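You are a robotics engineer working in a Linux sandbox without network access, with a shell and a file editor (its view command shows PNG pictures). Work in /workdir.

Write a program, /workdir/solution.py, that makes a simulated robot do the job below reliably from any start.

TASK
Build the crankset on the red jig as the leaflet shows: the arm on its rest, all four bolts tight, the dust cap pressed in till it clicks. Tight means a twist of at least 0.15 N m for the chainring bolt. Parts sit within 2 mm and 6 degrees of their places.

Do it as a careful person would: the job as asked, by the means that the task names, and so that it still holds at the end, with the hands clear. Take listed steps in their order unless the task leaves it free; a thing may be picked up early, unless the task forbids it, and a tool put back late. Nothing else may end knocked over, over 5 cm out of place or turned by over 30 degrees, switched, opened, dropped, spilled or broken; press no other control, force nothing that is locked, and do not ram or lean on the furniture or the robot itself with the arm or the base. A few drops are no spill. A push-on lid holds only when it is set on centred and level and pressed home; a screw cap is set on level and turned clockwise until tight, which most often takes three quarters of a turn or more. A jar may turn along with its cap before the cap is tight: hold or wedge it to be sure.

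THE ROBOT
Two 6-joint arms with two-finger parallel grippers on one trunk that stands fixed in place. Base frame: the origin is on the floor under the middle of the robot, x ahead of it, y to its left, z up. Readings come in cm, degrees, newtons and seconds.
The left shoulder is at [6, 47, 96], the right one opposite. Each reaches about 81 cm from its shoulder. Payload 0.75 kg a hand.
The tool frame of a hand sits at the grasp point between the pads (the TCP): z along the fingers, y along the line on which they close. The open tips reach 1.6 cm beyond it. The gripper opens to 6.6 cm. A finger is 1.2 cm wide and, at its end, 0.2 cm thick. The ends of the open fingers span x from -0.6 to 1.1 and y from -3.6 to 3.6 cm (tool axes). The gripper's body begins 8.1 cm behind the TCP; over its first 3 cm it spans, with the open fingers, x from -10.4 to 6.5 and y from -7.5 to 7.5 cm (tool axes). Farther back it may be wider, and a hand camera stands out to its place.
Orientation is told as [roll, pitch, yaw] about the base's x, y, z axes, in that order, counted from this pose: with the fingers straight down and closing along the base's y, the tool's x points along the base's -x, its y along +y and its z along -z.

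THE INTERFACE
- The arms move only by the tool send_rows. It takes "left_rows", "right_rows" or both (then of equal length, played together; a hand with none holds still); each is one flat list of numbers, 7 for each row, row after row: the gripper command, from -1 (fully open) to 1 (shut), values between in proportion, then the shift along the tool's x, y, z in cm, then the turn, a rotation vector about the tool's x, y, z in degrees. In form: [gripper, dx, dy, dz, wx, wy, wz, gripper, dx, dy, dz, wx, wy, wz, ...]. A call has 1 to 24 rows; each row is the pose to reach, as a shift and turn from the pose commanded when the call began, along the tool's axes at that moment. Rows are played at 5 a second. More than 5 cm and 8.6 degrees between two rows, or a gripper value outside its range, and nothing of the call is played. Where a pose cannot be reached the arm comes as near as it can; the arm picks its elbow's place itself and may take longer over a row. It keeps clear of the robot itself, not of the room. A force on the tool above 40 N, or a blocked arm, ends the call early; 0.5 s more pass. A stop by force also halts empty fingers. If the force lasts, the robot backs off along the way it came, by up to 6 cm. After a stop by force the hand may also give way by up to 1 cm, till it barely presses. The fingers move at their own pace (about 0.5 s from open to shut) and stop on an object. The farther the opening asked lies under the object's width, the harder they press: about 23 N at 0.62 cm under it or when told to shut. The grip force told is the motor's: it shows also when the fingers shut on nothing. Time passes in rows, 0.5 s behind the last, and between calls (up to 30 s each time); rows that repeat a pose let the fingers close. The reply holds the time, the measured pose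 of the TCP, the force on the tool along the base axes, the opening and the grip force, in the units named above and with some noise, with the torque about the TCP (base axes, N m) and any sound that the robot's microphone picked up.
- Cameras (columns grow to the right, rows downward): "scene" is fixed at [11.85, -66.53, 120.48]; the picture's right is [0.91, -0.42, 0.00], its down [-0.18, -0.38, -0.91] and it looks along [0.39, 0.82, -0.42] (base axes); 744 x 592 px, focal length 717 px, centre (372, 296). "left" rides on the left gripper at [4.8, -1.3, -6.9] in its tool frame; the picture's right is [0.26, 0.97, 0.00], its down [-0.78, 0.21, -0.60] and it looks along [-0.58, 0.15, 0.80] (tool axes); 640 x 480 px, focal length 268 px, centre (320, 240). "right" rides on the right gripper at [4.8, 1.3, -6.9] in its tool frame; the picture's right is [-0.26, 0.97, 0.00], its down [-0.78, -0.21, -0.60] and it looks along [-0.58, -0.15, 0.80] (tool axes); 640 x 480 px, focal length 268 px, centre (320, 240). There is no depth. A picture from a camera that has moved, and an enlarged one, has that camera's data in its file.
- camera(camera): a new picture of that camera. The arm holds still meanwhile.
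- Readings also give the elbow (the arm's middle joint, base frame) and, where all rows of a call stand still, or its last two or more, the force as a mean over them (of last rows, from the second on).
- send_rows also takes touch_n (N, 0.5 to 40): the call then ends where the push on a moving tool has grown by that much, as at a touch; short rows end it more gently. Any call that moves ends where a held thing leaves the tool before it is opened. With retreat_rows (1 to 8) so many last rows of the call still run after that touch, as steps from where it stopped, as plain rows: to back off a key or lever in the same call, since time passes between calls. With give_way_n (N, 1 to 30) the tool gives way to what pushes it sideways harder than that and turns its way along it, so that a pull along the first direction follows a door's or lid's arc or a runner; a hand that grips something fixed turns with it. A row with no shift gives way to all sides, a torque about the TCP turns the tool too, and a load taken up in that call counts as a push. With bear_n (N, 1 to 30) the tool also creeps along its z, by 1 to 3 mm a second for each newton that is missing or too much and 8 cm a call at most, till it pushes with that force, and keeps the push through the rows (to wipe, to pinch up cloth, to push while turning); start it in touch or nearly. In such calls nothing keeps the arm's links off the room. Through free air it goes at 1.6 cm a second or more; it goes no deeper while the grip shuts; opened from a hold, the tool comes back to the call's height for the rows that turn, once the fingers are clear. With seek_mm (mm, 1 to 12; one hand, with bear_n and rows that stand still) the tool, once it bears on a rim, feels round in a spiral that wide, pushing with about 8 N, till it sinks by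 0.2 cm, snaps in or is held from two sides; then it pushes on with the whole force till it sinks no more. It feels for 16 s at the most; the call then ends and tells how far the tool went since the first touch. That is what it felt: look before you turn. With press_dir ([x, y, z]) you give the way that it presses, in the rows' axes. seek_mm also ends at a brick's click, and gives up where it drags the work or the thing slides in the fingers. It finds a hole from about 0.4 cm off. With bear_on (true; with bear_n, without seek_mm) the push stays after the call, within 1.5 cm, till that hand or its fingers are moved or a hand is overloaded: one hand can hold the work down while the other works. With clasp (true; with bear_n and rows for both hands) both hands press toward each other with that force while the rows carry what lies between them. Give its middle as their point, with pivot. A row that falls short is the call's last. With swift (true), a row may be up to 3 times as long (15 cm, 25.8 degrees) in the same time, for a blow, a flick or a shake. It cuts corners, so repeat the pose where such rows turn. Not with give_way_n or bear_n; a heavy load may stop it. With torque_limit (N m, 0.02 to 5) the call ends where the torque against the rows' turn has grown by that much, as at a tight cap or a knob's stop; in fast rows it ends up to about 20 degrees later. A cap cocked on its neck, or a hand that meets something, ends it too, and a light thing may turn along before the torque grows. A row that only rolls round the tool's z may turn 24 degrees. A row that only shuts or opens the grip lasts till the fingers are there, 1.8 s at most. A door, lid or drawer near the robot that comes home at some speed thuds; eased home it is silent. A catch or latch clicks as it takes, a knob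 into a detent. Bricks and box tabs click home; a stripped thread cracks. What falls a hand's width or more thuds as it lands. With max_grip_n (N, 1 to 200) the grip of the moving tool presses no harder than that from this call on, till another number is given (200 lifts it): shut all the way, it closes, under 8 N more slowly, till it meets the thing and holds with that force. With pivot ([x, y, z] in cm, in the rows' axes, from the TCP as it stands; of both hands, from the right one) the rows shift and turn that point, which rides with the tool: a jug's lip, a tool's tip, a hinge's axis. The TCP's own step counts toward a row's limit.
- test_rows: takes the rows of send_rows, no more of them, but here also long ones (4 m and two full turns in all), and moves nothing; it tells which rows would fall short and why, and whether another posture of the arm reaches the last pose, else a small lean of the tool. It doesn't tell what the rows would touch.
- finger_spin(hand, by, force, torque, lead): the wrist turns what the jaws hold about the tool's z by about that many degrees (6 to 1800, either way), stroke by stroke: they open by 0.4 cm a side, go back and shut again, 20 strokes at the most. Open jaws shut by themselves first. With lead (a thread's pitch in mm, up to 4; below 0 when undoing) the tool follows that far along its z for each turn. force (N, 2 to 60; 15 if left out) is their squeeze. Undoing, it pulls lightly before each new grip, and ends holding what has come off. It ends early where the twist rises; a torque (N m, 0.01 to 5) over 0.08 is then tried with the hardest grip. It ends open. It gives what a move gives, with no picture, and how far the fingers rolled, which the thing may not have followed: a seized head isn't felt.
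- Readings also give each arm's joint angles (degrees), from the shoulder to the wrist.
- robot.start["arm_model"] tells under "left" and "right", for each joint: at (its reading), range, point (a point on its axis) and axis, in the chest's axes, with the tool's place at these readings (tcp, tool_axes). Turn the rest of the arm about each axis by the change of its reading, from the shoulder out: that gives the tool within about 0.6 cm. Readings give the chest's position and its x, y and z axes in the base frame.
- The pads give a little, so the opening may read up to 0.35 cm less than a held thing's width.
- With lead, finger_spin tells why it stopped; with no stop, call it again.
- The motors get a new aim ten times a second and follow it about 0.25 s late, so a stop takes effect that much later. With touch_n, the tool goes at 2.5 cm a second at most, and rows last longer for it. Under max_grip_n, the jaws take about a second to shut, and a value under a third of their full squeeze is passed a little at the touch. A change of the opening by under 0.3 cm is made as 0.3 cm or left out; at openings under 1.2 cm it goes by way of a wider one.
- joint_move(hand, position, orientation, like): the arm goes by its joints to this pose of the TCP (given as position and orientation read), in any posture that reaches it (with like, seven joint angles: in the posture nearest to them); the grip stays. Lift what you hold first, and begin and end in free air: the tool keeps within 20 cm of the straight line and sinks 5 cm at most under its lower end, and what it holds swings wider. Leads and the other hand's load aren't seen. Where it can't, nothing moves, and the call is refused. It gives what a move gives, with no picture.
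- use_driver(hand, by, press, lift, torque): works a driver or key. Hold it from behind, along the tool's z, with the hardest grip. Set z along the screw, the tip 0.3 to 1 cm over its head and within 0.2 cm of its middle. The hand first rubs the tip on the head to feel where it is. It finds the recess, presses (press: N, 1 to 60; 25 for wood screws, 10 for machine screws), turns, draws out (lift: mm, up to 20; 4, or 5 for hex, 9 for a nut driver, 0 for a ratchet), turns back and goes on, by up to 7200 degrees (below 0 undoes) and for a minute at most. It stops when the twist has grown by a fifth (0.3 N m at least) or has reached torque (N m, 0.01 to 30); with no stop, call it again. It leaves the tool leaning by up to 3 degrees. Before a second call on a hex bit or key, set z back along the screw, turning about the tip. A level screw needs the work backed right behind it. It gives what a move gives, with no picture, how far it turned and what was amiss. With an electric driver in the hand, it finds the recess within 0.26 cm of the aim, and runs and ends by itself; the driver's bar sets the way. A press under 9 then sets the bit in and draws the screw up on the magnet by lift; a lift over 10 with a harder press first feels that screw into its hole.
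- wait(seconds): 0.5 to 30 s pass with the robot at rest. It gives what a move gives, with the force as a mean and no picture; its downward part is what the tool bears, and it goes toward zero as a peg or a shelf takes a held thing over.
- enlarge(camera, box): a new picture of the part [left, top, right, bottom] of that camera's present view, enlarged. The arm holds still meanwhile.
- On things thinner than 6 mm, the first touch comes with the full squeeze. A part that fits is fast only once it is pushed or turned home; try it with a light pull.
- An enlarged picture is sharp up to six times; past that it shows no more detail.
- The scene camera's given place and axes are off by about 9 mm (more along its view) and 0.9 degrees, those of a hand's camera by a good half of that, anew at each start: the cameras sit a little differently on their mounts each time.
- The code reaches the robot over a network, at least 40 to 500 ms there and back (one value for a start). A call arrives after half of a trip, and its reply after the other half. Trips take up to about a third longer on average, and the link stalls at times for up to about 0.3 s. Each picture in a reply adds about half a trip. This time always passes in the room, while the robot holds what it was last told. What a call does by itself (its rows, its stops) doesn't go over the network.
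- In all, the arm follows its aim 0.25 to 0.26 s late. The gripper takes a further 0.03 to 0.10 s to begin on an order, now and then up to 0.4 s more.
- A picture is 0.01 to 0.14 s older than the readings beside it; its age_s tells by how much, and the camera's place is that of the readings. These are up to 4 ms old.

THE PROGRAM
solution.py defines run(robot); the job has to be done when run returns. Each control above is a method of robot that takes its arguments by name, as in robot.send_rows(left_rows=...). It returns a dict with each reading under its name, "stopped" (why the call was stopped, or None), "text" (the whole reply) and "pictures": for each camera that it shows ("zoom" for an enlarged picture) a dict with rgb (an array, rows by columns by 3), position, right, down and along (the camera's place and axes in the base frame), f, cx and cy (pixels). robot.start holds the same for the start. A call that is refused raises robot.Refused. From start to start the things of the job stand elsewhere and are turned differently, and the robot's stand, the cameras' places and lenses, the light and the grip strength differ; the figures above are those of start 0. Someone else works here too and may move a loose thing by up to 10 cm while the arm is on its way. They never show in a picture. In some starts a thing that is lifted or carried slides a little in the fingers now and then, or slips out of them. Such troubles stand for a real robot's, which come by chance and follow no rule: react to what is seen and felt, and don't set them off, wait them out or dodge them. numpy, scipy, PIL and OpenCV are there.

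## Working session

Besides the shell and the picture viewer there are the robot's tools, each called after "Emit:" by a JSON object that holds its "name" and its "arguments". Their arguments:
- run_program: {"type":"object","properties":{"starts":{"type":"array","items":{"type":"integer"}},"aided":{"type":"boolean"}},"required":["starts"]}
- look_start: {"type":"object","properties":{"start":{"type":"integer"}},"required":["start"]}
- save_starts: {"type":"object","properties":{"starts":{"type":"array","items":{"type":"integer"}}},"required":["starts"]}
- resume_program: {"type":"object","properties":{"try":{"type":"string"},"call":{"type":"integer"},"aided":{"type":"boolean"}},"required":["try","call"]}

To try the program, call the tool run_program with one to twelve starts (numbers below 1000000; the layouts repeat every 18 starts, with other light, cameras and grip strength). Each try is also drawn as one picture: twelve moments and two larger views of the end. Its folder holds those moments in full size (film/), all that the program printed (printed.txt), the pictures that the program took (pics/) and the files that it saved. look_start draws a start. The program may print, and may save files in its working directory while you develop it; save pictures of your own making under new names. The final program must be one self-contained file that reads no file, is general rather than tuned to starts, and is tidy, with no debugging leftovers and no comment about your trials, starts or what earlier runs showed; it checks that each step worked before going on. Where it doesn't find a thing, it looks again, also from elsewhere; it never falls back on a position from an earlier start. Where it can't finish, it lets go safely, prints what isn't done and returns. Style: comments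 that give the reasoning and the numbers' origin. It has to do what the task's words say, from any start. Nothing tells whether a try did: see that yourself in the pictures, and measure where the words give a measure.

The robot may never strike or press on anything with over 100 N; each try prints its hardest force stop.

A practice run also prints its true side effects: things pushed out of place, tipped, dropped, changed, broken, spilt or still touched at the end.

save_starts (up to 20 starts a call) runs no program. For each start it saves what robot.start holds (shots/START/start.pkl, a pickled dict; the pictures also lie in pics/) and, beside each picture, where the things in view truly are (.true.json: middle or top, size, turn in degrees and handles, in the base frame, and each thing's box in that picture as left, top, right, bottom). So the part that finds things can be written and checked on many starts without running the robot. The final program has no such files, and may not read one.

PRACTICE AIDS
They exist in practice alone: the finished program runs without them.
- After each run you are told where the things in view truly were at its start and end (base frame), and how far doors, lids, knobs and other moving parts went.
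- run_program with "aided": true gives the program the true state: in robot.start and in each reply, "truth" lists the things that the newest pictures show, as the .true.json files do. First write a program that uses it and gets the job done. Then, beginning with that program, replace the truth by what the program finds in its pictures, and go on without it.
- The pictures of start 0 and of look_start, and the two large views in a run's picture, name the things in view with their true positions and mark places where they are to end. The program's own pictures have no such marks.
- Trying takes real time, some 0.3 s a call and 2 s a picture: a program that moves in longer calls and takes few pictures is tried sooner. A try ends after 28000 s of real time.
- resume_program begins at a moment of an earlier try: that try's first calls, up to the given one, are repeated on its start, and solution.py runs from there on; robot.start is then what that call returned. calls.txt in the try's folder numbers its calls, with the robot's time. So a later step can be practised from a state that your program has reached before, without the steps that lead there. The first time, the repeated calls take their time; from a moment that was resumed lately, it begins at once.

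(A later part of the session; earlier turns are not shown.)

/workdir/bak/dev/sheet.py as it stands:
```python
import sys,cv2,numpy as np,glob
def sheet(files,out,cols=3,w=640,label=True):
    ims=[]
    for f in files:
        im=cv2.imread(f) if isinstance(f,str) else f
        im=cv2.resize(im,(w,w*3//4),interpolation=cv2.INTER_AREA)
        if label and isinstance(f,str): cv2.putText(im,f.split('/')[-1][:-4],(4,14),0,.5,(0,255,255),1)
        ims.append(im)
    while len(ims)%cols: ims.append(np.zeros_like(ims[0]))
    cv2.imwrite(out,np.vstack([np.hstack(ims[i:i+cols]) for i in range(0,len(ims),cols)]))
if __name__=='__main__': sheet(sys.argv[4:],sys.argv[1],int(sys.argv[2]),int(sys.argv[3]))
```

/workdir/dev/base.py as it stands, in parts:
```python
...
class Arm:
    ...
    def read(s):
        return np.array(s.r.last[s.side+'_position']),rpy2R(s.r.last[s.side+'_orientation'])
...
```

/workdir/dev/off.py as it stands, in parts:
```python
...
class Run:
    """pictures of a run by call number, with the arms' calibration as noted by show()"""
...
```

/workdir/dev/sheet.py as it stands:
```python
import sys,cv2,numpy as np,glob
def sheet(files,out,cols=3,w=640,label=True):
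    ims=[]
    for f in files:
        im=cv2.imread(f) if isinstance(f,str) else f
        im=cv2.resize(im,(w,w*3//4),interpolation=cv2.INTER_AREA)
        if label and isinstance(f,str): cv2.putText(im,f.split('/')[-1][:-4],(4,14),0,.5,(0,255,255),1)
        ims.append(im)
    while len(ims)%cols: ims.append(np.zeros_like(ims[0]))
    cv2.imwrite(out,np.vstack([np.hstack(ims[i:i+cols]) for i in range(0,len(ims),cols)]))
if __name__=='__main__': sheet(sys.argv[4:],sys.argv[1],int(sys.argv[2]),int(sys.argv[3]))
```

View /workdir/runs/021_start29/film.png

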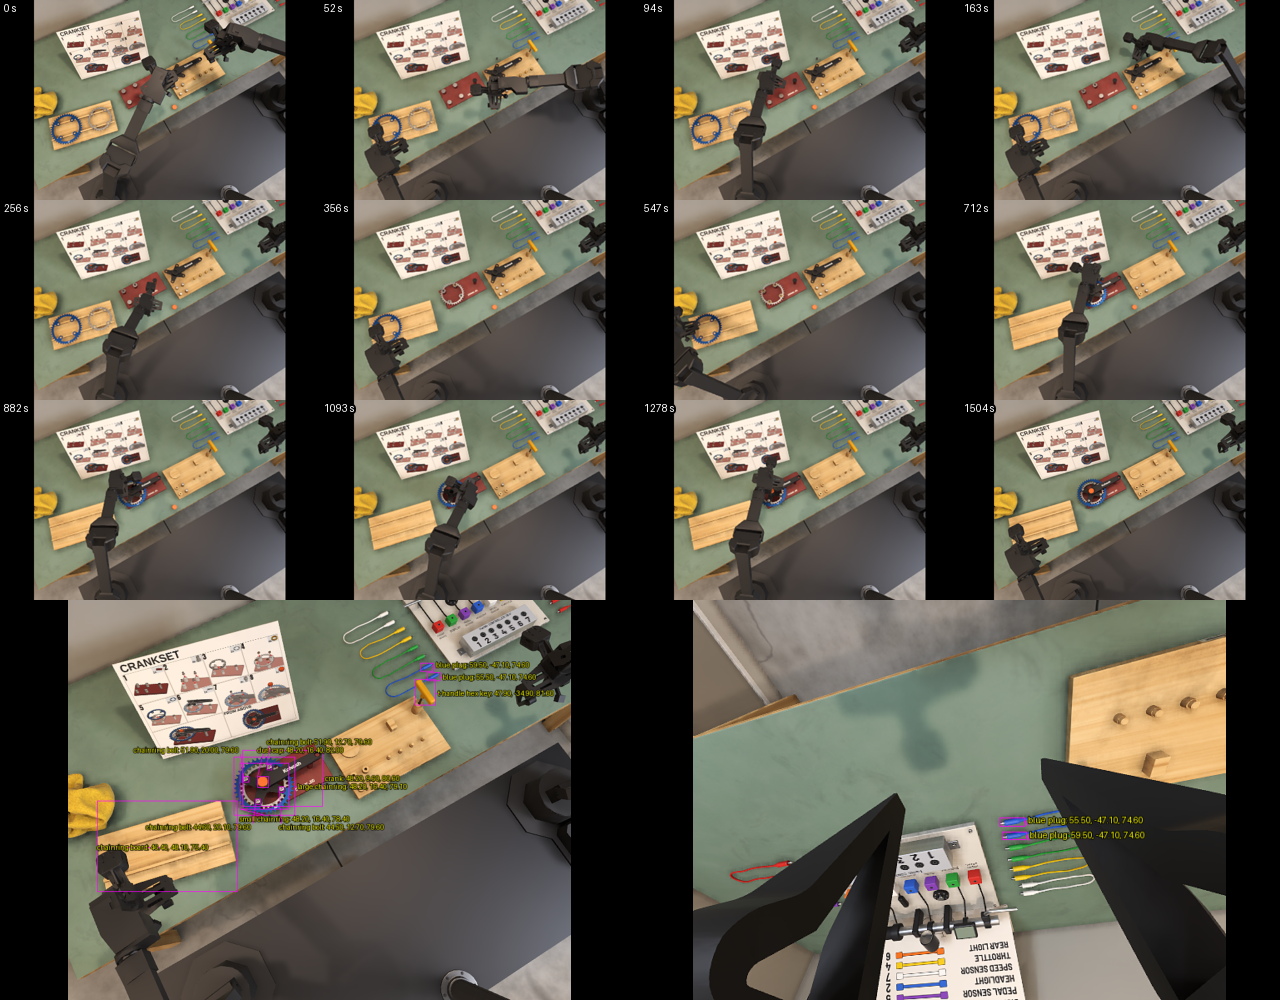

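```bash
cd /workdir && for s in 1 29 13 24; do echo "== $s"; ls -l --time-style=+%H:%M:%S runs/021_start$s/ck*.pkl | awk '{printf "%s %s | ", $6, $7}' | sed 's/runs.021_start[0-9]*.//g'; echo; grep "==" runs/021_start$s/dbg.txt | awk '{printf "%s%s ", $1,$2}'; echo; done; head -c 1500 runs/021_start29/calls.txt; cat dev/off.py | head -60
```

```text
== 1
09:19:13 ck00_0.pkl | 09:19:59 ck01_18.pkl | 09:20:52 ck02_36.pkl | 09:22:07 ck03_62.pkl | 09:22:55 ck04_79.pkl | 09:24:24 ck05_110.pkl | 09:26:12 ck06_147.pkl | 09:26:24 ck07_151.pkl | 09:28:33 ck08_191.pkl | 09:30:10 ck09_231.pkl | 09:31:44 ck10_261.pkl | 09:33:04 ck11_288.pkl | 09:34:38 ck12_316.pkl | 09:35:04 ck13_331.pkl | 09:36:56 ck14_387.pkl | 09:37:36 ck15_402.pkl | 09:49:04 ck16_429.pkl | 09:49:57 ck17_446.pkl | 10:00:33 ck18_497.pkl | 
[00] [1826] [3647] [6289] [79114] [110167] [147230] [151236] [191300] [231363] [261416] [288463] [316513] [331534] [387632] [402654] [429776] [446802] [497961] 
== 29
09:19:15 ck00_0.pkl | 09:20:04 ck01_18.pkl | 09:20:56 ck02_35.pkl | 09:22:16 ck03_61.pkl | 09:23:45 ck04_90.pkl | 09:25:18 ck05_120.pkl | 09:26:54 ck06_150.pkl | 09:27:06 ck07_154.pkl | 09:27:49 ck08_170.pkl | 09:29:11 ck09_196.pkl | 09:30:43 ck10_227.pkl | 09:32:12 ck11_256.pkl | 09:34:26 ck12_297.pkl | 09:34:59 ck13_315.pkl | 09:36:30 ck14_350.pkl | 09:37:24 ck15_367.pkl | 09:51:44 ck16_395.pkl | 09:52:29 ck17_410.pkl | 09:59:35 ck18_434.pkl | 10:00:16 ck19_450.pkl | 10:08:58 ck20_478.pkl | 10:10:34 ck21_506.pkl | 10:18:47 ck22_530.pkl | 10:19:30 ck23_543.pkl | 
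[00] [1828] [3552] [6198] [90153] [120211] [150270] [154277] [170301] [196350] [227408] [256460] [297541] [315570] [350645] [367674] [395809] [410834] [434938] [450963] [4781098] [5061150] [5301258] [5431278] 
== 13
09:19:14 ck00_0.pkl | 09:19:59 ck01_18.pkl | 09:21:01 ck02_39.pkl | 09:21:41 ck03_54.pkl | 09:22:22 ck04_69.pkl | 09:23:44 ck05_98.pkl | 09:25:07 ck06_125.pkl | 09:25:19 ck07_129.pkl | 09:25:56 ck08_144.pkl | 09:27:13 ck09_171.pkl | 09:28:43 ck10_200.pkl | 09:30:05 ck11_229.pkl | 09:31:39 ck12_259.pkl | 09:32:16 ck13_275.pkl | 09:34:45 ck14_324.pkl | 09:35:15 ck15_337.pkl | 09:43:54 ck16_364.pkl | 09:44:34 ck17_377.pkl | 09:50:50 ck18_401.pkl | 09:52:11 ck19_424.pkl | 10:00:54 ck20_452.pkl | 10:01:29 ck21_466.pkl | 10:08:00 ck22_490.pkl | 10:08:32 ck23_502.pkl | 
[00] [1824] [3949] [5473] [6994] [98141] [125188] [129195] [144213] [171257] [200304] [229351] [259401] [275423] [324526] [337543] [364660] [377678] [401778] [424808] [452938] [466956] [4901057] [5021071] 
== 24
09:19:16 ck00_0.pkl | 09:20:03 ck01_18.pkl | 09:23:44 ck02_93.pkl | 09:24:29 ck03_110.pkl | 09:25:54 ck04_139.pkl | 
[00] [1826] [93122] [110150] [139202] 
1 1.1 s joint_move
2 2.1 s joint_move
3 4.7 s send_rows
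4 5.0 s camera
5 7.9 s send_rows
6 8.2 s camera
7 11.9 s send_rows
8 12.1 s camera
9 15.3 s send_rows
10 15.6 s camera
11 18.0 s send_rows
12 18.3 s camera
13 21.4 s send_rows
14 21.7 s camera
15 25.4 s send_rows
16 25.6 s camera
17 28.4 s send_rows
18 28.6 s camera
19 32.3 s send_rows
20 34.7 s send_rows
21 35.0 s camera
22 35.5 s enlarge
23 36.6 s enlarge
24 37.6 s enlarge
25 38.7 s enlarge
26 39.7 s enlarge
27 40.7 s enlarge
28 41.8 s enlarge
29 45.2 s send_rows
30 45.5 s camera
31 45.9 s enlarge
32 47.0 s enlarge
33 48.0 s enlarge
34 51.9 s send_rows
35 52.1 s camera
36 56.5 s send_rows
37 56.8 s enlarge
38 58.6 s send_rows
39 60.1 s send_rows
40 61.3 s send_rows
41 62.6 s send_rows
42 66.8 s send_rows
43 67.0 s enlarge
44 69.4 s send_rows
45 70.6 s send_rows
46 72.3 s send_rows
47 76.5 s send_rows
48 81.1 s send_rows
49 81.3 s enlarge
50 83.2 s send_rows
51 84.8 s send_rows
52 86.0 s send_rows
53 87.3 s send_rows
54 89.9 s send_rows
55 90.2 s enlarge
56 92.0 s send_rows
57 93.7 s send_rows
58 94.7 s send_rows
59 96.5 s send_rows
60 98.2 s send_rows
61 98.6 s enlarge
62 104.2 s send_rows
63 107.0 s send_rows
64 107.2 s enlarge
65 109.1 s send_rows
66 110.7 s send_rows
67 111.8 s send_rows
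68 113.1 s send_rows
69 117.7 s send_rows
70 118.0 s enlarge
71 120.3 s send_rows
72 121.4 s send_rows
73 123.2 s send_rows
74 127.5 s send_rows
75 131.9 s send_rows
76 132.1 s enlarge
77 133.8 s send_rows
78 135.4 s send_rows
79 13"""offline harness: loads the modules of src/ and logged pictures"""
import pickle,glob,sys,time,os
for _f in sorted(glob.glob('/workdir/src/[a-y]_*.py')): exec(compile(open(_f).read(),_f,'exec'))
np.set_printoptions(precision=2,suppress=True,linewidth=170)
sys.path.insert(0,'/workdir/dev')
from sheet import sheet
OArm=Model
def loadrun(d):
    arms={s:OArm(s) for s in('left','right')}; V=[]
    for i,(n,k,r) in enumerate(pickle.load(open(d+'/log.pkl','rb'))):
        if 'left_position' in r:
            for s in arms: arms[s].width=r[s+'_width']
        for c,p in r['pictures'].items():
            c2=k.get('camera',c)
            if c2=='scene': continue
            v=View(arms[c2],p); v.zoom=c=='zoom'; v.truth=r.get('truth'); v.call=i; V.append(v)
    return arms,V
def canvas(v,k=1,gamma=1.):
    im=np.ascontiguousarray(v.rgb[...,::-1])
    if gamma!=1: im=(255*(im/255.)**gamma).astype('u1')
    return cv2.resize(im,None,fx=k,fy=k,interpolation=cv2.INTER_CUBIC) if k!=1 else im.copy()
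def dots(im,u,k=1,col=(0,255,255),r=12):
    for a in u:
        if np.abs(a).max()<3000: cv2.circle(im,(int(((a[0]+.5)*k-.5)*16),int(((a[1]+.5)*k-.5)*16)),r,col,-1,cv2.LINE_AA,4)
    return im
def draw(v,shape,pose,k=1,im=None,col=(0,255,255),gamma=1.,txt=None):
    if im is None: im=canvas(v,k,gamma)
    e=v.edges_of(shape,pose); dots(im,v.pixels(apply(pose,e[:,:3])),k,col,16)
    if txt: cv2.putText(im,txt,(5,25),0,.8,(255,255,0),2)
    return im
def top(v,pose,x0,x1,y0,y1,z,s,grid=1):
    X,Y=np.meshgrid(np.arange(x0,x1,1/s),np.arange(y1,y0,-1/s))
    im=sample(canvas(v,1,.7),v.pixels(apply(pose,np.stack([X,Y,0*X+z],-1))),cv2.BORDER_CONSTANT)
    if grid:
        for x in np.arange(np.ceil(x0),x1,grid):
            for y in np.arange(np.ceil(y0),y1,grid): cv2.circle(im,(int(round((x-x0)*s)),int(round((y1-y)*s))),2 if x==0 or y==0 else 1,(255,255,0),-1)
    return im
def fitdims(items,make,dims,keys,rounds=(5,4,3,2,2,2,2),verbose=True):
    """items: [views, pose, spread]; joint GN over poses and dims (make(dims)->shape with fixed point count apart from hiding)"""
    for reach in rounds:
        H=np.eye(len(keys))/.3**2; G=np.zeros(len(keys)); K=[]
        for it in items:
            views,pose,spread=it[:3]
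            if len(it)<4: it.append(pose)
            rows=[]
            for v in views:
                eye=apply(inv(pose),v.camera[:3,3]); E=make(dims,eye,False); vis=make(dims,eye,True)
                ok=np.isin(E.view([('',float)]*6)[:,0],vis.view([('',float)]*6)[:,0])&v.shows(apply(pose,E[:,:3]))
                m=inv(v.camera)@pose; u,n=v.trace(m,E); q,o=v.nearest_edges(u,n,reach); ok&=o
                f=lambda m,E:((v.project(apply(m,E[ok,:3]))-q[ok])*n[ok]).sum(1)
                r=f(m,E); w=1/np.sqrt(max(.5,reach/4)**2+r**2)*min(1,(60/max(1,len(r)))**.5)
                Jp=[(f(m@from_steps(np.eye(6)[i]*1e-3),E)-r)/1e-3 for i in range(6)]; Js=[]
                for k in keys:
                    E2=make({**dims,k:dims[k]+1e-4},eye,False); Js.append((f(m,E2)-r)/1e-4 if len(E2)==len(E) else 0*r)
                rows.append(np.c_[np.array(Jp).T,np.array(Js).T,r]*w[:,None])
            rows.append(np.c_[np.diag(1/np.array(spread)),np.zeros((6,len(keys))),to_steps(inv(it[3])@pose)/spread])
            B=np.vstack(rows); k=np.linalg.lstsq(B[:,:6],B[:,6:],rcond=None)[0]; Z=B[:,6:]-B[:,:6]@k
            H+=Z[:,:-1].T@Z[:,:-1]; G+=Z[:,:-1].T@Z[:,-1]; K.append(k)
        d=-np.linalg.solve(H,G)
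        for k,x in zip(keys,d): dims[k]+=x
```

```bash
cd /workdir && sed -n 60,110p dev/off.py; sed -n 506,532p runs/021_start29/calls.txt | tr '\n' ';'; grep -h "strokes\|head\|stop\|MISHAP" runs/021_start{29,13,1}/dbg.txt | cut -c1-170 | grep -v click
```

```text
        for k,x in zip(keys,d): dims[k]+=x
        for it,k in zip(items,K): it[1]=it[1]@from_steps(-k@np.r_[d,1])
    if verbose: print({k:'%.3f(%.3f)'%(dims[k],s) for k,s in zip(keys,np.sqrt(np.diag(inv(H))))})
    return dims
def survey(k):
    arms,V=loadrun(f'/workdir/runs/004_start{k}'); C=pickle.load(open('/workdir/dev/cal4.pkl','rb')); P={}
    for s,a in arms.items(): o,a.mount,a.gains,P[s]=C[k,s]; a.set_offsets(o)
    return arms,V,P['left'],P['right']
def truth(v,name): return [t for t in v.truth if t['name']==name]
COL=dict(k=(0,0,0),r=(0,0,255),g=(0,160,0),b=(255,0,0),m=(255,0,255),c=(200,200,0),y=(0,180,220))
def plot(series,xl,yl,w=260,h=240,step=None,title='',line=False):
    im=np.full((h,w,3),255,'u1'); f=lambda x,y:(int((x-xl[0])/(xl[1]-xl[0])*w),int((yl[1]-y)/(yl[1]-yl[0])*h))
    step=step or (yl[1]-yl[0])/8
    for y in np.arange(np.ceil(yl[0]/step)*step,yl[1],step):
        cv2.line(im,f(xl[0],y),f(xl[1],y),(120,)*3 if abs(y)<1e-9 else (220,)*3); cv2.putText(im,'%g'%round(y,3),f(xl[0],y),0,.33,(0,0,0))
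    cv2.line(im,f(0,yl[0]),f(0,yl[1]),(120,)*3); cv2.rectangle(im,(0,0),(w-1,h-1),(0,0,0)); cv2.putText(im,title,(40,12),0,.4,(0,0,0))
    for X,Y,c in series:
        P=[f(x,np.clip(y,*yl)) for x,y in zip(X,Y)]
        for p in P: cv2.circle(im,p,2,COL[c],-1)
        if line: cv2.polylines(im,[np.array(P)],False,COL[c])
    return im
def loadlog(d):
    f=open(d+'/log.pk','rb'); out=[]
    while True:
        try: out.append(pickle.load(f))
        except Exception: return out
class Run:
    """pictures of a run by call number, with the arms' calibration as noted by show()"""
    def __init__(s,d):
        d=d if d.startswith('/') else '/workdir/runs/'+d
        s.log=loadlog(d); s.notes=pickle.load(open(d+'/notes.pkl','rb')); s.shows=[n for n in s.notes if n[0]=='show']; s.arms={k:Model(k) for k in('left','right')}
        for n in s.shows: a=s.arms[n[3]]; a.set_offsets(n[4]); a.mount,a.gains=n[5],n[6]; a.base=n[8] if len(n)>8 else a.base
        s.pics=[i for i,(n,k,r) in enumerate(s.log) if r['pictures']]
    def view(s,i,side=None):
        n,k,r=s.log[i]; side=side or k['camera']; p=dict(r['pictures'].get(side) or r['pictures']['zoom']); p['rgb']=cv2.imdecode(p['rgb'],1)
        a=s.arms[side]; a.width=next(x[2][side+'_width'] for x in s.log[i::-1] if side+'_width' in x[2])
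        v=View(a,p); v.truth=r.get('truth'); v.call=i; return v
def dbg(*a): pass
def show(*a): pass
import json
def layout(k):
    T=json.load(open(f'/workdir/shots/{k}/pics/000_scene.true.json'))['things']
    b=np.array([t['centre'] for t in T if t['name']=='chainring bolt']); s=np.array([t['centre'] for t in T if t['name']=='chainring spacer']); c=[t for t in T if t['name']=='crank'][0]
    d=s[np.argmin(s[:,1])]-s[np.argmax(s[:,1])]; yaw=np.degrees(np.arctan2(d[1],d[0]))
    B=flat(*b.mean(0)[:2],74,yaw)@shift(12.1,5.7); return T,B
JIGS={0:(58.2,27),1:(52.8,21.5),2:(57.7,27.8),3:(53.6,22.5),4:(53,12),5:(47.1,27.6),6:(49.6,6),7:(47.3,15.5),8:(63,11.4),9:(49.6,11.7),10:(53.3,6.5),11:(48.6,16.8),12:(48.2,5),13:(49.4,17.2),14:(58.8,20.8),15:(59.2,21.8),16:(49.1,13.2),17:(57.5,21.3)}
def overview(k):
    R=Run(f'020_start{k}'); T,_=layout(k); O=[n for n in R.shows if n[1]=='over']
    return R,T,O[0][7][0],O[-1][7][0]
S20=(20,21,22,24,26,27,28,29,30,33,34,35)
506 1150.0 s enlarge;507 1151.4 s send_rows;508 1151.7 s enlarge;509 1156.5 s send_rows;510 1162.4 s send_rows;511 1168.1 s send_rows;512 1174.1 s send_rows;513 1179.8 s send_rows;514 1185.6 s send_rows;515 1191.4 s send_rows;516 1197.2 s send_rows;517 1203.2 s send_rows;518 1208.7 s send_rows;519 1214.5 s send_rows;520 1220.4 s send_rows;521 1226.4 s send_rows;522 1234.6 s send_rows;523 1237.1 s send_rows;524 1245.4 s send_rows;525 1251.6 s send_rows;526 1252.7 s send_rows;527 1254.0 s send_rows;528 1255.0 s joint_move;529 1258.4 s send_rows;530 1258.7 s enlarge;531 1261.8 s send_rows;532 1262.0 s enlarge;[263 481] MISHAP the spacer is not in the fingers
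[367 674]   strokes 0 70
[369 676]   head 0.847 [-0.02 -0.06  0.92  0.01 -0.04 -0.  ]
[395 809]   head 0.939 [-0.03  0.03  0.17  0.01 -0.05  0.  ]
[410 834]   strokes 0 180
[412 836]   head 0.918 [-0.03  0.08  0.94 -0.02  0.02 -0.  ]
[434 938]   head 0.857 [-0.03  0.09  0.18 -0.03  0.    0.  ]
[450 963]   strokes 20 80
[452 965]   head 0.816 [ 0.06 -0.11  0.88  0.02  0.04  0.  ]
[478 1098]   head 0.776 [ 0.01 -0.02  0.14  0.02  0.04 -0.  ]
[506 1150]   strokes 0 180
[508 1151]   head 0.99 [0.11 0.11 0.91 0.01 0.01 0.  ]
[530 1258]   head 0.918 [-0.25 -0.24  0.17  0.    0.03  0.  ]
[283 440] MISHAP the right arm stopped: stopped in row 3 (right hand): the held thing left the tool; the commanded pose is now the measured one
[337 543]   strokes 0 70
[339 544]   head 0.857 [ 0.04 -0.09  0.91 -0.02 -0.01 -0.  ]
[359 655]   stop the left arm stopped: stopped in row 4 (left hand): the torque grew by the amount asked; the commanded pose is now the measured one [0.05, 0.2, -0.04] 27
[364 660]   head 0.898 [-0.03  0.06  0.13  0.01 -0.05 -0.  ]
[377 678]   strokes 0 180
[379 679]   head 0.969 [-0.03 -0.05  0.91 -0.02  0.02 -0.  ]
[401 778]   head 0.939 [ 0.03  0.05  0.16 -0.03 -0.01  0.  ]
[424 808]   strokes 20 80
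[426 810]   head 0.867 [ 0.01 -0.08  0.86  0.04  0.05 -0.  ]
[452 938]   head 0.796 [0.01 0.05 0.11 0.03 0.02 0.  ]
[466 956]   strokes 0 180
[468 958]   head 0.98 [0.   0.07 0.92 0.05 0.01 0.  ]
[490 1057]   head 0.98 [ 0.03 -0.07  0.13  0.01  0.03 -0.  ]
[165 256] MISHAP the small chainring has not stayed in its place
[212 340] MISHAP the spacer is not in the fingers
[355 580] MISHAP the left arm stopped: stopped in row 3 (left hand): the held thing left the tool; the commanded pose is now the measured one
[364 598] MISHAP the crank is not where it was
[402 654]   strokes 0 70
[404 656]   head 0.857 [ 0.08 -0.    0.94 -0.03 -0.01 -0.  ]
[424 772]   stop the left arm stopped: stopped in row 10 (left hand): the force on the tool passed its limit at 40 N (the readings are from after the stop); the commanded
[429 776]   head 0.827 [-0.04 -0.01  0.23  0.01 -0.03  0.  ]
[446 802]   strokes 0 180
[448 804]   head 0.939 [-0.03  0.01  0.94 -0.01  0.03 -0.  ]
[459 863] MISHAP the left arm stopped: stopped in row 10 (left hand): the held thing left the tool; the commanded pose is now the measured one
[464 869]   strokes 0 180
[466 870]   head 0.469 [-0.02  0.17 -0.49 -0.02  0.    0.  ]
[468 882] MISHAP the left arm stopped: stopped in row 24 (left hand): the held thing left the tool; the commanded pose is now the measured one
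[473 887]   strokes 0 180
[475 889]   head 0.459 [-0.23  0.59 -0.2  -0.03 -0.02  0.  ]
[478 906] MISHAP the left arm stopped: stopped in row 22 (left hand): the held thing left the tool; the commanded pose is now the measured one
[483 912]   strokes 0 180
[485 913]   head 0.214 [ 0.13 -0.01 -0.38 -0.02 -0.    0.  ]
[497 961]   head 0.224 [-0.44  0.19 -0.1  -0.03 -0.01 -0.  ]
[511 985] MISHAP the left arm stopped: stopped in row 5 (left hand): the force on the tool passed its limit at 40 N (the readings are from after the stop); the commanded 
[532 1015] MISHAP the left arm stopped: stopped in row 5 (left hand): the force on the tool passed its limit at 40 N (the readings are from after the stop); the commanded
[552 1042] MISHAP the left arm stopped: stopped in row 5 (left hand): the force on the tool passed its limit at 40 N (the readings are from after the stop); the commanded
[572 1070] MISHAP the left arm stopped: stopped in row 5 (left hand): the force on the tool passed its limit at 40 N (the readings are from after the stop); the commanded
[591 1096] MISHAP the left arm stopped: stopped in row 5 (left hand): the force on the tool passed its limit at 40 N (the readings are from after the stop); the commanded
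[633 1154] MISHAP the left arm stopped: stopped in row 5 (left hand): the force on the tool passed its limit at 40 N (the readings are from after the stop); the commanded
[653 1180] GIVE UP the left arm stopped: stopped in row 5 (left hand): the force on the tool passed its limit at 40 N (the readings are from after the stop); the commande
```

```bash
cd /workdir && cat dev/e15.py dev/e14.py | head -90; cat > /tmp/t.py <<'E'
exec(open('/workdir/dev/off.py').read())
R=Run('021_start29')
for i in list(range(370,393))+list(range(509,528)):
    n,k,r=R.log[i]
    if n!='send_rows': continue
    rows=np.reshape(k['left_rows'],(-1,7))
    print(i,r['time'],''.join('S' if g>.9 else 'o' for g in rows[:,0]),r['left_position'],r['left_orientation'],r['left_width'],r['left_ft_torque'],r['left_contact_force'])
E
python3 /tmp/t.py
```

```text
def run(robot):
    robot=Log(robot)
    try:
        H=Handler(robot); R,L=H.right,H.left
        R.anchor(); H.park(R)
        H.J=J=learn_arm(L,redness,jig_shape,PLATE,PLATE_TOP,JIG_BLOCKS,JIG_SIGHTS); H.furniture=np.vstack([TABLE_BLOCK,placed(J,JIG_BLOCKS)])
        def see(a,F,pts):
            for x,y,d in pts:
                p=a.viewpoint(H.room(),apply(F,(x,y,0)),d)
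                if p is None: dbg('no view',x,y); continue
                a.travel(H.room(),p); v=a.look(); show('over',v,(jig_shape if a is L else board_shape,F))
        see(L,J,[(17,-14,15),(3,-14,15),(-20,-6,18),(-36,-6,18)]); H.park(L)
        H.B=B=learn_arm(R,woodness,board_shape,BOARD,BOARD_TOP,BOARD_BLOCKS,BOARD_SIGHTS)
        H.furniture=np.vstack([H.furniture,placed(B,BOARD_BLOCKS)])
        see(R,B,[(-10,-12,16),(10,-12,16),(10,8,18),(-10,8,16)])
    except Mishap as e: dbg('MISHAP',e)
    finally: robot.save()
def run(robot):
    robot=Log(robot)
    try:
        H=Handler(robot); R,L=H.right,H.left; nuts=robot.things('sleeve nut'); bolts=robot.things('chainring bolt')
        R.anchor(); H.park(R)
        H.J=J=learn_arm(L,redness,jig_shape,PLATE,PLATE_TOP,JIG_BLOCKS,JIG_SIGHTS); H.furniture=np.vstack([TABLE_BLOCK,placed(J,JIG_BLOCKS)])
        d=lambda t:norm(np.array(t['centre'])-L.base); nuts.sort(key=d); bolts.sort(key=d)
        H.parts=[Part(NUT,flat(*t['centre'][:2],74+1.7*(t['centre'][2]>75.6))) for t in nuts[:1]]+[Part(BOLT,flat(*t['centre'][:2],76)) for t in bolts]
        h=np.argmin([norm(apply(J,h)-L.base) for h in HOLES]); post=J@shift(*HOLES[h]+POST_TOP*UP); place=J@shift(*HOLES[h]+NUT_SEAT*UP)
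        goal=H.pick(L,H.parts[0],post@flat(0,0,-FLANGE,30)); H.insert(L,goal,FLANGE,post_shape,post); L.relax(); H.let_go(L); H.parts[0].pose=goal
        part=H.parts[1]; goal=H.pick(L,part,raised(place,NUT_HEIGHT-.3)); T=H.insert(L,goal,.3,barrel_shape,place)
        A=apply(T.target@L.held,(0,0,0))[:2]+polar(.04,L.q[0])[:2]; z=goal[2,3]; L.relax(); H.let_go(L); part.pose=goal
        G=grasp_at(np.array([0,0,1.3]),0,0); y0=L.bearing(A); W=70
        def pose(a,z): return flat(*A,z,y0+a)@G
        def now(): return round(wrap(yaw_of(L.tool@inv(G))-y0),1)
        def rd(): r=L.reply; return 'at',now(),'F',r['left_contact_force'],'T',r['left_ft_torque'],'w',L.width,r['left_grip_force'],(L.miss(pose(0,z),inv(G)[:3,3])*10).round(1)[:3],(r['stopped'] or '')[:60]
        def T_():
            v=L.zoom(ball(np.r_[A,z+1.3],1.3)); f=find(v,head_shape,flat(*A,z),(.08,.08,.1,1,1,.01))
            return tr('chainring bolt',np.r_[A,z]),tr('sleeve nut',np.r_[A,z])[1:],f.share,f.pose[:3,3]-np.r_[A,z]
        def strokes(count,**k):
            seq=[]; a=now()
            for i in range(count):
                seq+=[(2.3,x) for x in np.linspace(a,W,int(abs(a-W)/24)+2)[1:]]+[(2.3,W),(0,W)]+[(0,x) for x in np.linspace(W,-W,int(W/12)+2)[1:]]+[(0,-W),(2.3,-W)]; a=-W
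            aims,_=L.commands([pose(x,z) for o,x in seq])
            try: L.send(aims,[o for o,x in seq],swift=True,**k)
            except Mishap: dbg('   stop',*rd()); L.grip(2.3); L.anchor()
        L.go(raised(pose(W,z),2.5),pose(W,z),pace=1.5,opening=2.3); dbg(*rd(),T_())
        for i in range(22):
            strokes(1,max_grip_n=14); t=T_(); dbg('stroke',i,*rd(),t); z=max(z-.125*2*W/360,78.6)
            if t[0][1]>20: raise Mishap('fell')
            if i and t[0][0][2]<79.75 and abs(wrap(t[0][2]-last))<15: break
            last=t[0][2]
        z=78.6
        for g in (18,24,200):
            L.go(pose(40,z),free=False); L.grip(0,max_grip_n=g); L.grip(0); out=[]
            cmd=backward(L.shoulder,L.aim); 
            for a in np.arange(37,-45,-4):
                aims,_=L.commands([pose(a,z)]); L.send(aims); r=L.reply
                out.append((now(),np.dot(r['left_ft_torque'],L.tool[:3,2])*100,(backward(L.shoulder,L.aim)-L.q)[5]*10,L.width*100))
            dbg('grip',g,r['left_grip_force']); dbg('\n',np.array(out).T.round().astype(int)); L.grip(2.3); dbg('   ',T_())
        L.go(pose(40,z),free=False); out=[]
        for a in np.arange(37,0,-4):
            aims,_=L.commands([pose(a,z)]); L.send(aims); r=L.reply
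            out.append((now(),np.dot(r['left_ft_torque'],L.tool[:3,2])*100,(backward(L.shoulder,L.aim)-L.q)[5]*10,L.width*100))
        dbg('free\n',np.array(out).T.round().astype(int))
        for lim in (.15,.2,.25,.3): strokes(1,torque_limit=lim); dbg('limit',lim,*rd(),T_())
        L.go(pose(0,z),free=False)
        for tq in (.15,.4):
            r=robot.finger_spin(hand='left',by=120,torque=tq,lead=1.25); L.take(r); dbg('spin',tq,[l for l in r['text'].split('\n') if not l.startswith(('left_','right_','chest'))],T_())
        L.opening=2.3; L.anchor(); L.go(raised(L.tool,4))
    except Mishap as e: dbg('MISHAP',e)
    finally: robot.save()
370 679.3 ooooooooo [51.75, 13.09, 81.99] [0.8, 1.2, 36.1] 2.45 [0.22, 0.37, 0.03] [-6.9, 4.9, 7.9]
371 685.8 SSSSSoooooSSSSSoooooSSSS [51.93, 12.92, 81.83] [-0.9, 1.3, -33.6] 1.16 [0.21, 0.22, 0.0] [-9.7, 7.9, 0.9]
372 692.3 SoooooSSSSSoooooSSSSSooo [51.89, 13.09, 81.78] [0.1, 1.4, 12.3] 2.26 [0.26, 0.15, -0.04] [18.7, -13.6, -3.9]
373 699.0 ooSSSSSoooooSSSSSoooooSS [51.87, 13.09, 81.69] [0.2, 1.4, 12.9] 1.22 [0.01, 0.06, 0.04] [-9.6, 7.6, 1.4]
374 705.6 SSSoooooSSSSSoooooSSSSSo [51.86, 12.61, 81.64] [-0.8, 1.1, -34.2] 2.3 [-0.09, 0.03, 0.03] [-10.4, 7.4, 0.9]
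375 712.1 ooooSSSSSoooooSSSSSooooo [51.87, 13.27, 81.61] [0.6, 1.1, 35.9] 2.26 [-0.02, -0.17, -0.06] [5.3, -4.7, -4.3]
376 718.6 SSSSSoooooSSSSSoooooSSSS [51.9, 12.76, 81.63] [-0.8, 1.2, -33.8] 1.19 [-0.16, -0.07, 0.05] [-13.1, 9.8, 1.3]
377 725.2 SoooooSSSSSoooooSSSSSooo [51.99, 13.11, 81.6] [0.1, 1.2, 12.5] 2.3 [0.17, 0.12, -0.03] [19.0, -13.6, -3.7]
378 731.8 ooSSSSSoooooSSSSSoooooSS [52.06, 13.0, 81.63] [0.0, 1.1, 13.0] 1.16 [-0.29, -0.1, 0.0] [-16.5, 12.1, 3.2]
379 738.1 SSSoooooSSSSSoooooSSSSSo [51.91, 12.54, 81.61] [-0.8, 0.5, -33.8] 2.28 [-0.12, -0.09, 0.02] [-8.9, 7.4, 1.8]
380 744.5 ooooSSSSSoooooSSSSSooooo [51.97, 13.24, 81.38] [0.7, 1.1, 35.8] 2.31 [0.04, -0.07, -0.06] [10.8, -8.2, -4.1]
381 750.6 SSSSSoooooSSSSSoooooSSSS [52.1, 12.71, 81.52] [-0.7, 0.5, -33.5] 1.17 [-0.12, -0.1, 0.04] [-10.9, 8.2, 1.4]
382 757.2 SoooooSSSSSoooooSSSSSooo [52.06, 13.2, 81.33] [0.1, 1.3, 12.5] 2.26 [0.26, 0.21, -0.02] [20.1, -14.2, -2.6]
383 763.8 ooSSSSSoooooSSSSSoooooSS [52.13, 13.17, 81.36] [0.0, 1.2, 13.2] 1.19 [-0.2, -0.18, 0.04] [-15.3, 12.9, 1.9]
384 770.3 SSSoooooSSSSSoooooSSSSSo [51.88, 12.58, 81.32] [-0.8, 0.9, -33.9] 2.31 [0.02, 0.17, 0.05] [-3.5, 2.1, 2.7]
385 776.7 ooooSSSSSoooooSSSSSooooo [52.01, 13.26, 81.31] [0.6, 1.1, 35.9] 2.31 [0.08, -0.11, -0.03] [10.4, -6.9, -3.5]
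386 783.3 SSSSSoooooSSSSSoooooSSSS [51.99, 12.8, 81.33] [-0.8, 0.8, -33.0] 1.16 [-0.27, -0.18, 0.18] [-14.5, 11.8, 1.3]
387 790.1 SoooooSSSSSoooooSSSSSooo [52.24, 13.27, 81.32] [0.0, 0.9, 12.8] 2.31 [0.15, 0.01, -0.04] [18.7, -12.6, -3.9]
388 791.2 oo [52.05, 13.37, 81.32] [0.5, 1.0, 35.9] 2.31 [0.29, 0.2, -0.05] [19.7, -12.8, -2.0]
389 801.5 SSSSSoooooSSSSSoooooSSSS [52.02, 12.76, 81.33] [-0.9, 0.9, -33.0] 1.16 [-0.27, -0.2, 0.13] [-16.0, 12.4, 2.0]
390 803.6 Sooooo [52.06, 13.39, 81.33] [0.5, 1.1, 36.1] 2.24 [0.29, 0.19, -0.07] [18.1, -13.3, -2.9]
391 804.6 o [51.98, 13.34, 81.34] [0.5, 1.2, 36.0] 2.24 [0.28, 0.19, -0.05] [16.6, -11.9, -3.1]
392 806.0 ooo [52.04, 13.25, 84.46] [0.4, 1.2, 35.9] 2.24 [-0.11, -0.3, -0.02] [3.3, -2.0, -6.1]
509 1156.5 ooooooooooooooooooo [44.34, 20.81, 81.84] [1.5, 0.6, 66.4] 2.45 [0.23, 0.24, -0.06] [0.7, -0.9, 3.7]
510 1162.4 SSSSSSSSSSooooooooooSSSS [44.66, 20.33, 81.91] [0.0, 1.1, -0.9] 1.21 [-0.11, -0.03, 0.04] [-7.8, 6.1, 2.1]
511 1168.1 SSSSSSooooooooooSSSSSSSS [44.23, 19.92, 81.99] [-0.9, -0.1, -91.1] 1.21 [-0.1, -0.11, 0.02] [9.3, -6.4, -3.8]
512 1174.1 SSooooooooooSSSSSSSSSSoo [44.47, 20.01, 81.85] [-1.0, 0.0, -91.4] 2.3 [-0.15, -0.24, -0.01] [-8.7, 6.1, 2.1]
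513 1179.8 ooooooooSSSSSSSSSSoooooo [44.62, 20.39, 81.76] [0.1, 1.1, -1.5] 2.3 [0.1, 0.31, 0.03] [11.5, -7.4, -4.7]
514 1185.6 ooooSSSSSSSSSSoooooooooo [44.45, 20.75, 81.71] [0.9, 0.5, 66.4] 2.3 [0.08, 0.13, -0.01] [9.3, -8.1, -4.1]
515 1191.4 SSSSSSSSSSooooooooooSSSS [44.66, 20.28, 81.67] [0.1, 1.2, -0.9] 1.21 [-0.24, -0.15, 0.08] [-11.0, 7.1, 2.8]
516 1197.2 SSSSSSooooooooooSSSSSSSS [44.18, 19.82, 81.58] [-1.0, -0.1, -91.3] 1.21 [-0.13, -0.07, 0.03] [8.9, -7.1, -7.1]
517 1203.2 SSooooooooooSSSSSSSSSSoo [44.36, 20.08, 81.4] [-1.1, 0.0, -91.4] 2.31 [-0.21, -0.29, -0.02] [-9.3, 5.5, 1.2]
518 1208.7 ooooooooSSSSSSSSSSoooooo [44.69, 20.37, 81.36] [0.1, 1.1, -1.2] 2.31 [0.05, 0.28, 0.08] [10.2, -7.7, -3.7]
519 1214.5 ooooSSSSSSSSSSoooooooooo [44.43, 20.76, 81.41] [0.9, 0.5, 66.6] 2.31 [-0.08, 0.07, 0.04] [8.3, -5.9, -4.8]
520 1220.4 SSSSSSSSSSooooooooooSSSS [43.73, 19.27, 81.16] [-0.2, 1.7, -2.1] 0.0 [-0.11, 0.17, 0.07] [-10.5, 4.1, 2.5]
521 1226.4 SSSSSSooooooooooSSSSSSSS [44.27, 20.14, 81.31] [-1.0, 0.0, -89.9] 1.21 [0.11, 0.3, 0.23] [13.0, -8.7, -4.2]
522 1234.6 SSooooooooooSSSSSSSSSSoo [42.67, 19.86, 81.31] [-3.4, 1.1, -91.7] 1.96 [0.12, -0.33, 0.12] [-30.3, 16.7, 16.2]
523 1237.1 oooooooo [44.52, 20.82, 81.36] [0.9, 0.3, 66.4] 2.3 [-0.08, -0.06, 0.0] [8.8, -5.8, -5.2]
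524 1245.4 SSSSSSSSSSooooooooooSSSS [43.67, 19.73, 81.32] [0.1, 2.5, -1.5] 0.0 [-0.15, -0.26, 0.09] [-18.7, 10.5, 9.1]
525 1251.6 SSSSSSoooooooooo [44.62, 20.64, 81.4] [0.7, 0.7, 66.8] 2.3 [-0.11, 0.03, 0.08] [10.3, -6.8, -4.6]
526 1252.7 o [44.61, 20.64, 81.41] [0.7, 0.7, 66.8] 2.3 [-0.07, -0.02, 0.04] [9.8, -6.6, -4.5]
527 1254.0 ooo [44.8, 20.55, 84.82] [0.2, 0.7, 66.8] 2.3 [-0.27, -0.2, 0.03] [1.6, -0.7, -7.5]
```

```bash
cd /workdir && awk '/== 7 /,/== 9 /' runs/021_start1/dbg.txt | cut -c1-170 | grep -v "tap\|plan"; awk '/== 13 /,/== 15 /' runs/021_start1/dbg.txt | cut -c1-170 | grep -v "tap";  awk '/== 18 /,/1015/' runs/021_start1/dbg.txt | cut -c1-170 | grep -v "tap"; ls runs/021_start1/v*.jpg | sed 's/.*\///' | tr '\n' ' '
```

```text
[151 236] == 7 small chainring
[153 239]   sight small chainring 0.708 [ 0.01 -0.04 -0.07  0.15  0.02 -0.06]
[155 242]   gripped [ 0.16 -0.06  0.02  0.24] width 0.78 32.8
[158 246]   load 0.359 [-0.14  0.04 -0.05 -0.22  0.65  4.5 ]
[158 246]   load 0.313 [-0.21 -0.03 -0.02 -3.7  -0.36  5.02]
[158 246]   mark 0.453 [ 0.04  0.01  0.02 -0.03  0.03 -0.09] tilt 0.652
[161 251]   seat 1.014 1.38
[165 256]   sight small chainring 0.179 [ 0.02  0.   -0.06  0.11  0.8  -2.84]
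[165 256] MISHAP the small chainring has not stayed in its place
[172 263]   large small chainring 0.36 278 [52.63 21.03 78.83] -94.39
[172 263]   large small chainring 0.193 280 [54.46 21.72 75.65] -10.977
[172 263]   large small chainring 0.189 280 [53.7  21.7  73.91] -6.981
[174 269]   large small chainring 0.327 147 [52.85 21.55 78.45] -5.651
[174 269]   large small chainring 0.32 147 [53.32 22.27 75.79] -10.939
[174 269]   large small chainring 0.195 149 [53.9  22.75 73.85] -14.062
[176 280]   large small chainring 0.307 277 [53.26 21.21 78.49] -4.738
[176 280]   large small chainring 0.193 280 [54.25 20.97 75.96] -91.042
[176 280]   large small chainring 0.15 280 [54.43 20.7  73.98] -73.285
[178 285]   large small chainring 0.505 279 [52.54 21.34 79.41] -94.432
[180 289]   sight small chainring 0.637 [ 0.03 -0.08  0.27  0.03 -2.04 -0.39]
[182 291]   gripped [ 0.03 -0.01 -0.    0.34] width 0.81 32.6
[185 294]   load 0.702 [ 0.03 -0.14 -0.02  0.17 -0.43  0.39]
[185 294]   mark 0.385 [-0.01  0.01 -0.    0.01 -0.03 -0.26] tilt 0.483
[187 297]   seat 1.371 1.38
[191 300]   sight small chainring 0.667 [-0.06 -0.02  0.07  0.01 -0.13 -0.33]
[191 300] == 8 spacer 1
[191 300]   direct inf relay 3.332 right [37.  1. 74.] 0.0
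[194 308]   sight spacer 0.927 [ 0.18 -0.06  0.24  0.01  0.02 -0.  ]
[200 318]   gripped [-0.01 -0.01 -0.07 -0.05] width 1.45 32.6
[203 323]   load 0.868 [-0.02  0.02 -0.08  0.17 -0.21  0.  ]
[204 325]   down -0.029 0.335 [8.5, 12.0, -2.8]
[209 336]   sight spacer 0.927 [-0.19 -0.16  0.09  0.   -0.01 -0.  ]
[212 340]   gripped [-0.05 -0.13  0.01  0.13] width 0.0 25.7
[212 340] MISHAP the spacer is not in the fingers
[219 348]   sight spacer 0.948 [ 0.6   0.35  0.09  0.   -0.02  0.  ]
[222 352]   gripped [-0.07  0.1  -0.   -0.09] width 1.45 33.3
[225 356]   load 0.9 [ 0.04 -0.01  0.04  0.76 -0.1   0.  ]
[225 356]   mark 0.539 [-0.07 -0.03  0.04  0.01  0.02 -0.  ] tilt 0.852
[227 359]   seat 0.995 1.08
[231 363]   sight spacer 0.802 [-0.07 -0.04  0.14  0.01 -0.02  0.  ]
[231 363] == 9 spacer 2
[331 534] == 13 crank
[331 534]   direct inf relay 6.876 right [39.2  11.21 74.  ] -105.0
[332 539]   plan right 1.951 lean 20
[334 543]   sight crank 0.711 [ 0.02 -0.02  0.02 -0.08  0.32  0.04]
[334 543]   plan right 1.961 lean 20
[339 550]   gripped [-0.   -0.06  0.02  0.15] width 3.22 33.1
[342 556]   load 0.653 [-0.02  0.01 -0.03 -0.16 -0.13  0.12]
[343 558]   down 0.132 0.341 [3.9, 4.7, -0.5]
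[346 565]   plan left 1.079 lean 10
[348 570]   sight crank 0.65 [ 0.11 -0.16  0.15 -0.06  4.26 -0.61]
[348 570]   plan left 1.021 lean 10
[353 577]   gripped [-0.01  0.06  0.01  0.06] width 3.22 32.8
[355 580] MISHAP the left arm stopped: stopped in row 3 (left hand): the held thing left the tool; the commanded pose is now the measured one
[362 588]   large crank 0.615 117 [38.61 11.37 73.93] 163.267
[362 588]   plan left 2.175 lean 0
[364 598]   sight crank 0.423 [ 0.12 -0.04  0.27 -0.69 -0.9  -1.42]
[364 598] MISHAP the crank is not where it was
[371 607]   large crank 0.781 270 [38.57 11.5  74.17] -106.818
[371 607]   plan left 1.033 lean 10
[373 613]   sight crank 0.726 [-0.01 -0.08  0.19 -0.52  1.2   0.09]
[373 613]   plan left 1.019 lean 10
[377 619]   gripped [-0.   -0.01  0.03  0.13] width 3.22 32.9
[380 624]   load 0.668 [ 0.    0.01  0.06  0.05 -0.73  0.01]
[380 624]   mark 0.318 [-0.05 -0.09  0.    0.   -0.01  0.08] tilt 0.361
[383 628]   seat 0.27 0.425
[387 632]   sight crank 0.618 [ 0.02 -0.02 -0.15 -0.16 -0.65 -0.48]
[387 632] == 14 bolt 1
[387 632]   plan left 2.224 lean 20
[389 636]   sight bolt 0.7 [ 0.07 -0.4   0.09  0.01 -0.01  0.  ]
[389 636]   plan left 2.118 lean 20
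[393 642]   gripped [-0.09  0.11  0.02 -0.26] width 1.08 33.0
[396 648]   load 0.724 [-0.04  0.01  0.1   0.01 -3.44 -0.  ]
[396 648]   mark 0.514 [ 0.02 -0.05 -0.01  0.02  0.01 -0.23] tilt 3.358
[402 654]   sight bolt 0.815 [-0.02 -0.09  0.15  0.02 -0.05  0.  ]
[402 654] == 15 tightening bolt 1
[497 961] == 18 bolt 3
[497 961]   plan left 3.432 lean 30
[499 967]   sight bolt 0.679 [ 0.04 -0.46  0.06  0.02 -0.07 -0.  ]
[499 967]   plan left 3.294 lean 30
[505 976]   gripped [-0.01  0.04 -0.13  0.22] width 1.06 32.9
[508 980]   load 0.742 [ 0.02 -0.01 -0.01 -0.81 -5.14 -0.  ]
[508 980]   mark 0.079 [ 0.12  0.12  0.05  0.01  0.02 -0.14] tilt 5.455
[511 985] MISHAP the left arm stopped: stopped in row 5 (left hand): the force on the tool passed its limit at 40 N (the readings are from after the stop); the commanded 
[515 990]   load 0.784 [ 0.01 -0.   -0.01  0.03 -2.12  0.  ]
[516 992]   down -0.035 0.0 [-1.0, 1.8, 2.1]
[520 996]   plan left 0.142 lean 5
[522 998]   sight bolt 0.717 [-0.    0.08 -0.   -0.02 -0.01 -0.  ]
[522 998]   plan left 0.142 lean 5
[526 1004]   gripped [-0.08  0.08 -0.06  0.28] width 1.22 32.8
[529 1010]   load 0.881 [ 0.03  0.   -0.1   0.08 -0.72  0.  ]
[529 1010]   mark 0.108 [-0.04  0.14 -0.   -0.    0.01 -0.28] tilt 0.616
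[532 1015] MISHAP the left arm stopped: stopped in row 5 (left hand): the force on the tool passed its limit at 40 N (the readings are from after the stop); the commanded
v0021_over.jpg v0022_speck.jpg v0023_speck.jpg v0024_speck.jpg v0025_speck.jpg v0026_speck.jpg v0027_speck.jpg v0028_speck.jpg v0030_over.jpg v0031_speck.jpg v0032_speck.jpg v0033_speck.jpg v0035_over.jpg v0036_speck.jpg v0039_sight.jpg v0046_load.jpg v0046_mark.jpg v0053_load.jpg v0053_mark.jpg v0062_sight.jpg v0064_sight.jpg v0071_load.jpg v0071_mark.jpg v0079_sight.jpg v0082_sight.jpg v0090_load.jpg v0096_sight.jpg v0104_load.jpg v0104_mark.jpg v0110_sight.jpg v0113_sight.jpg v0122_load.jpg v0128_sight.jpg v0135_load.jpg v0135_mark.jpg v0142_load.jpg v0142_mark.jpg v0147_sight.jpg v0149_large.jpg v0151_large.jpg v0153_sight.jpg v0158_load.jpg v0158_mark.jpg v0165_sight.jpg v0172_large.jpg v0174_large.jpg v0176_large.jpg v0178_large.jpg v0180_sight.jpg v0185_load.jpg v0185_mark.jpg v0191_sight.jpg v0194_sight.jpg v0203_load.jpg v0209_sight.jpg v0219_sight.jpg v0225_load.jpg v0225_mark.jpg v0231_sight.jpg v0234_sight.jpg v0243_load.jpg v0249_sight.jpg v0255_load.jpg v0255_mark.jpg v0261_sight.jpg v0264_sight.jpg v0271_load.jpg v0277_sight.jpg v0282_load.jpg v0282_mark.jpg v0288_sight.jpg v0291_sight.jpg v0298_load.jpg v0304_sight.jpg v0310_load.jpg v0310_mark.jpg v0316_sight.jpg v0318_sight.jpg v0325_load.jpg v0325_mark.jpg v0331_sight.jpg v0334_sight.jpg v0342_load.jpg v0348_sight.jpg v0362_large.jpg v0364_sight.jpg v0371_large.jpg v0373_sight.jpg v0380_load.jpg v0380_mark.jpg v0387_sight.jpg v0389_sight.jpg v0396_load.jpg v0396_mark.jpg v0402_sight.jpg v0404_head.jpg v0429_head.jpg v0431_sight.jpg v0438_load.jpg v0438_mark.jpg v0446_sight.jpg v0448_head.jpg v0466_head.jpg v0475_head.jpg v0485_head.jpg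 v0497_head.jpg v0499_sight.jpg v0508_load.jpg v0508_mark.jpg v0515_load.jpg v0522_sight.jpg v0529_load.jpg v0529_mark.jpg v0536_load.jpg v0543_sight.jpg v0548_load.jpg v0548_mark.jpg v0556_load.jpg v0563_sight.jpg v0569_load.jpg v0569_mark.jpg v0576_load.jpg v0583_sight.jpg v0588_load.jpg v0588_mark.jpg v0595_load.jpg v0602_sight.jpg v0609_load.jpg v0609_mark.jpg v0616_load.jpg v0616_mark.jpg v0623_load.jpg v0623_mark.jpg v0630_load.jpg v0630_mark.jpg v0637_load.jpg v0644_sight.jpg v0649_load.jpg v0649_mark.jpg v0657_load.jpg 
```

```bash
cd /workdir/runs/021_start1 && rm -f /tmp/a.png; python3 ../../dev/sheet.py /tmp/a.png 4 400 v0158_load.jpg v0165_sight.jpg v0209_sight.jpg v0348_sight.jpg v0429_head.jpg v0448_head.jpg v0466_head.jpg v0475_head.jpg v0485_head.jpg v0497_head.jpg v0508_mark.jpg v0529_mark.jpg
```

```text
(no output)
```

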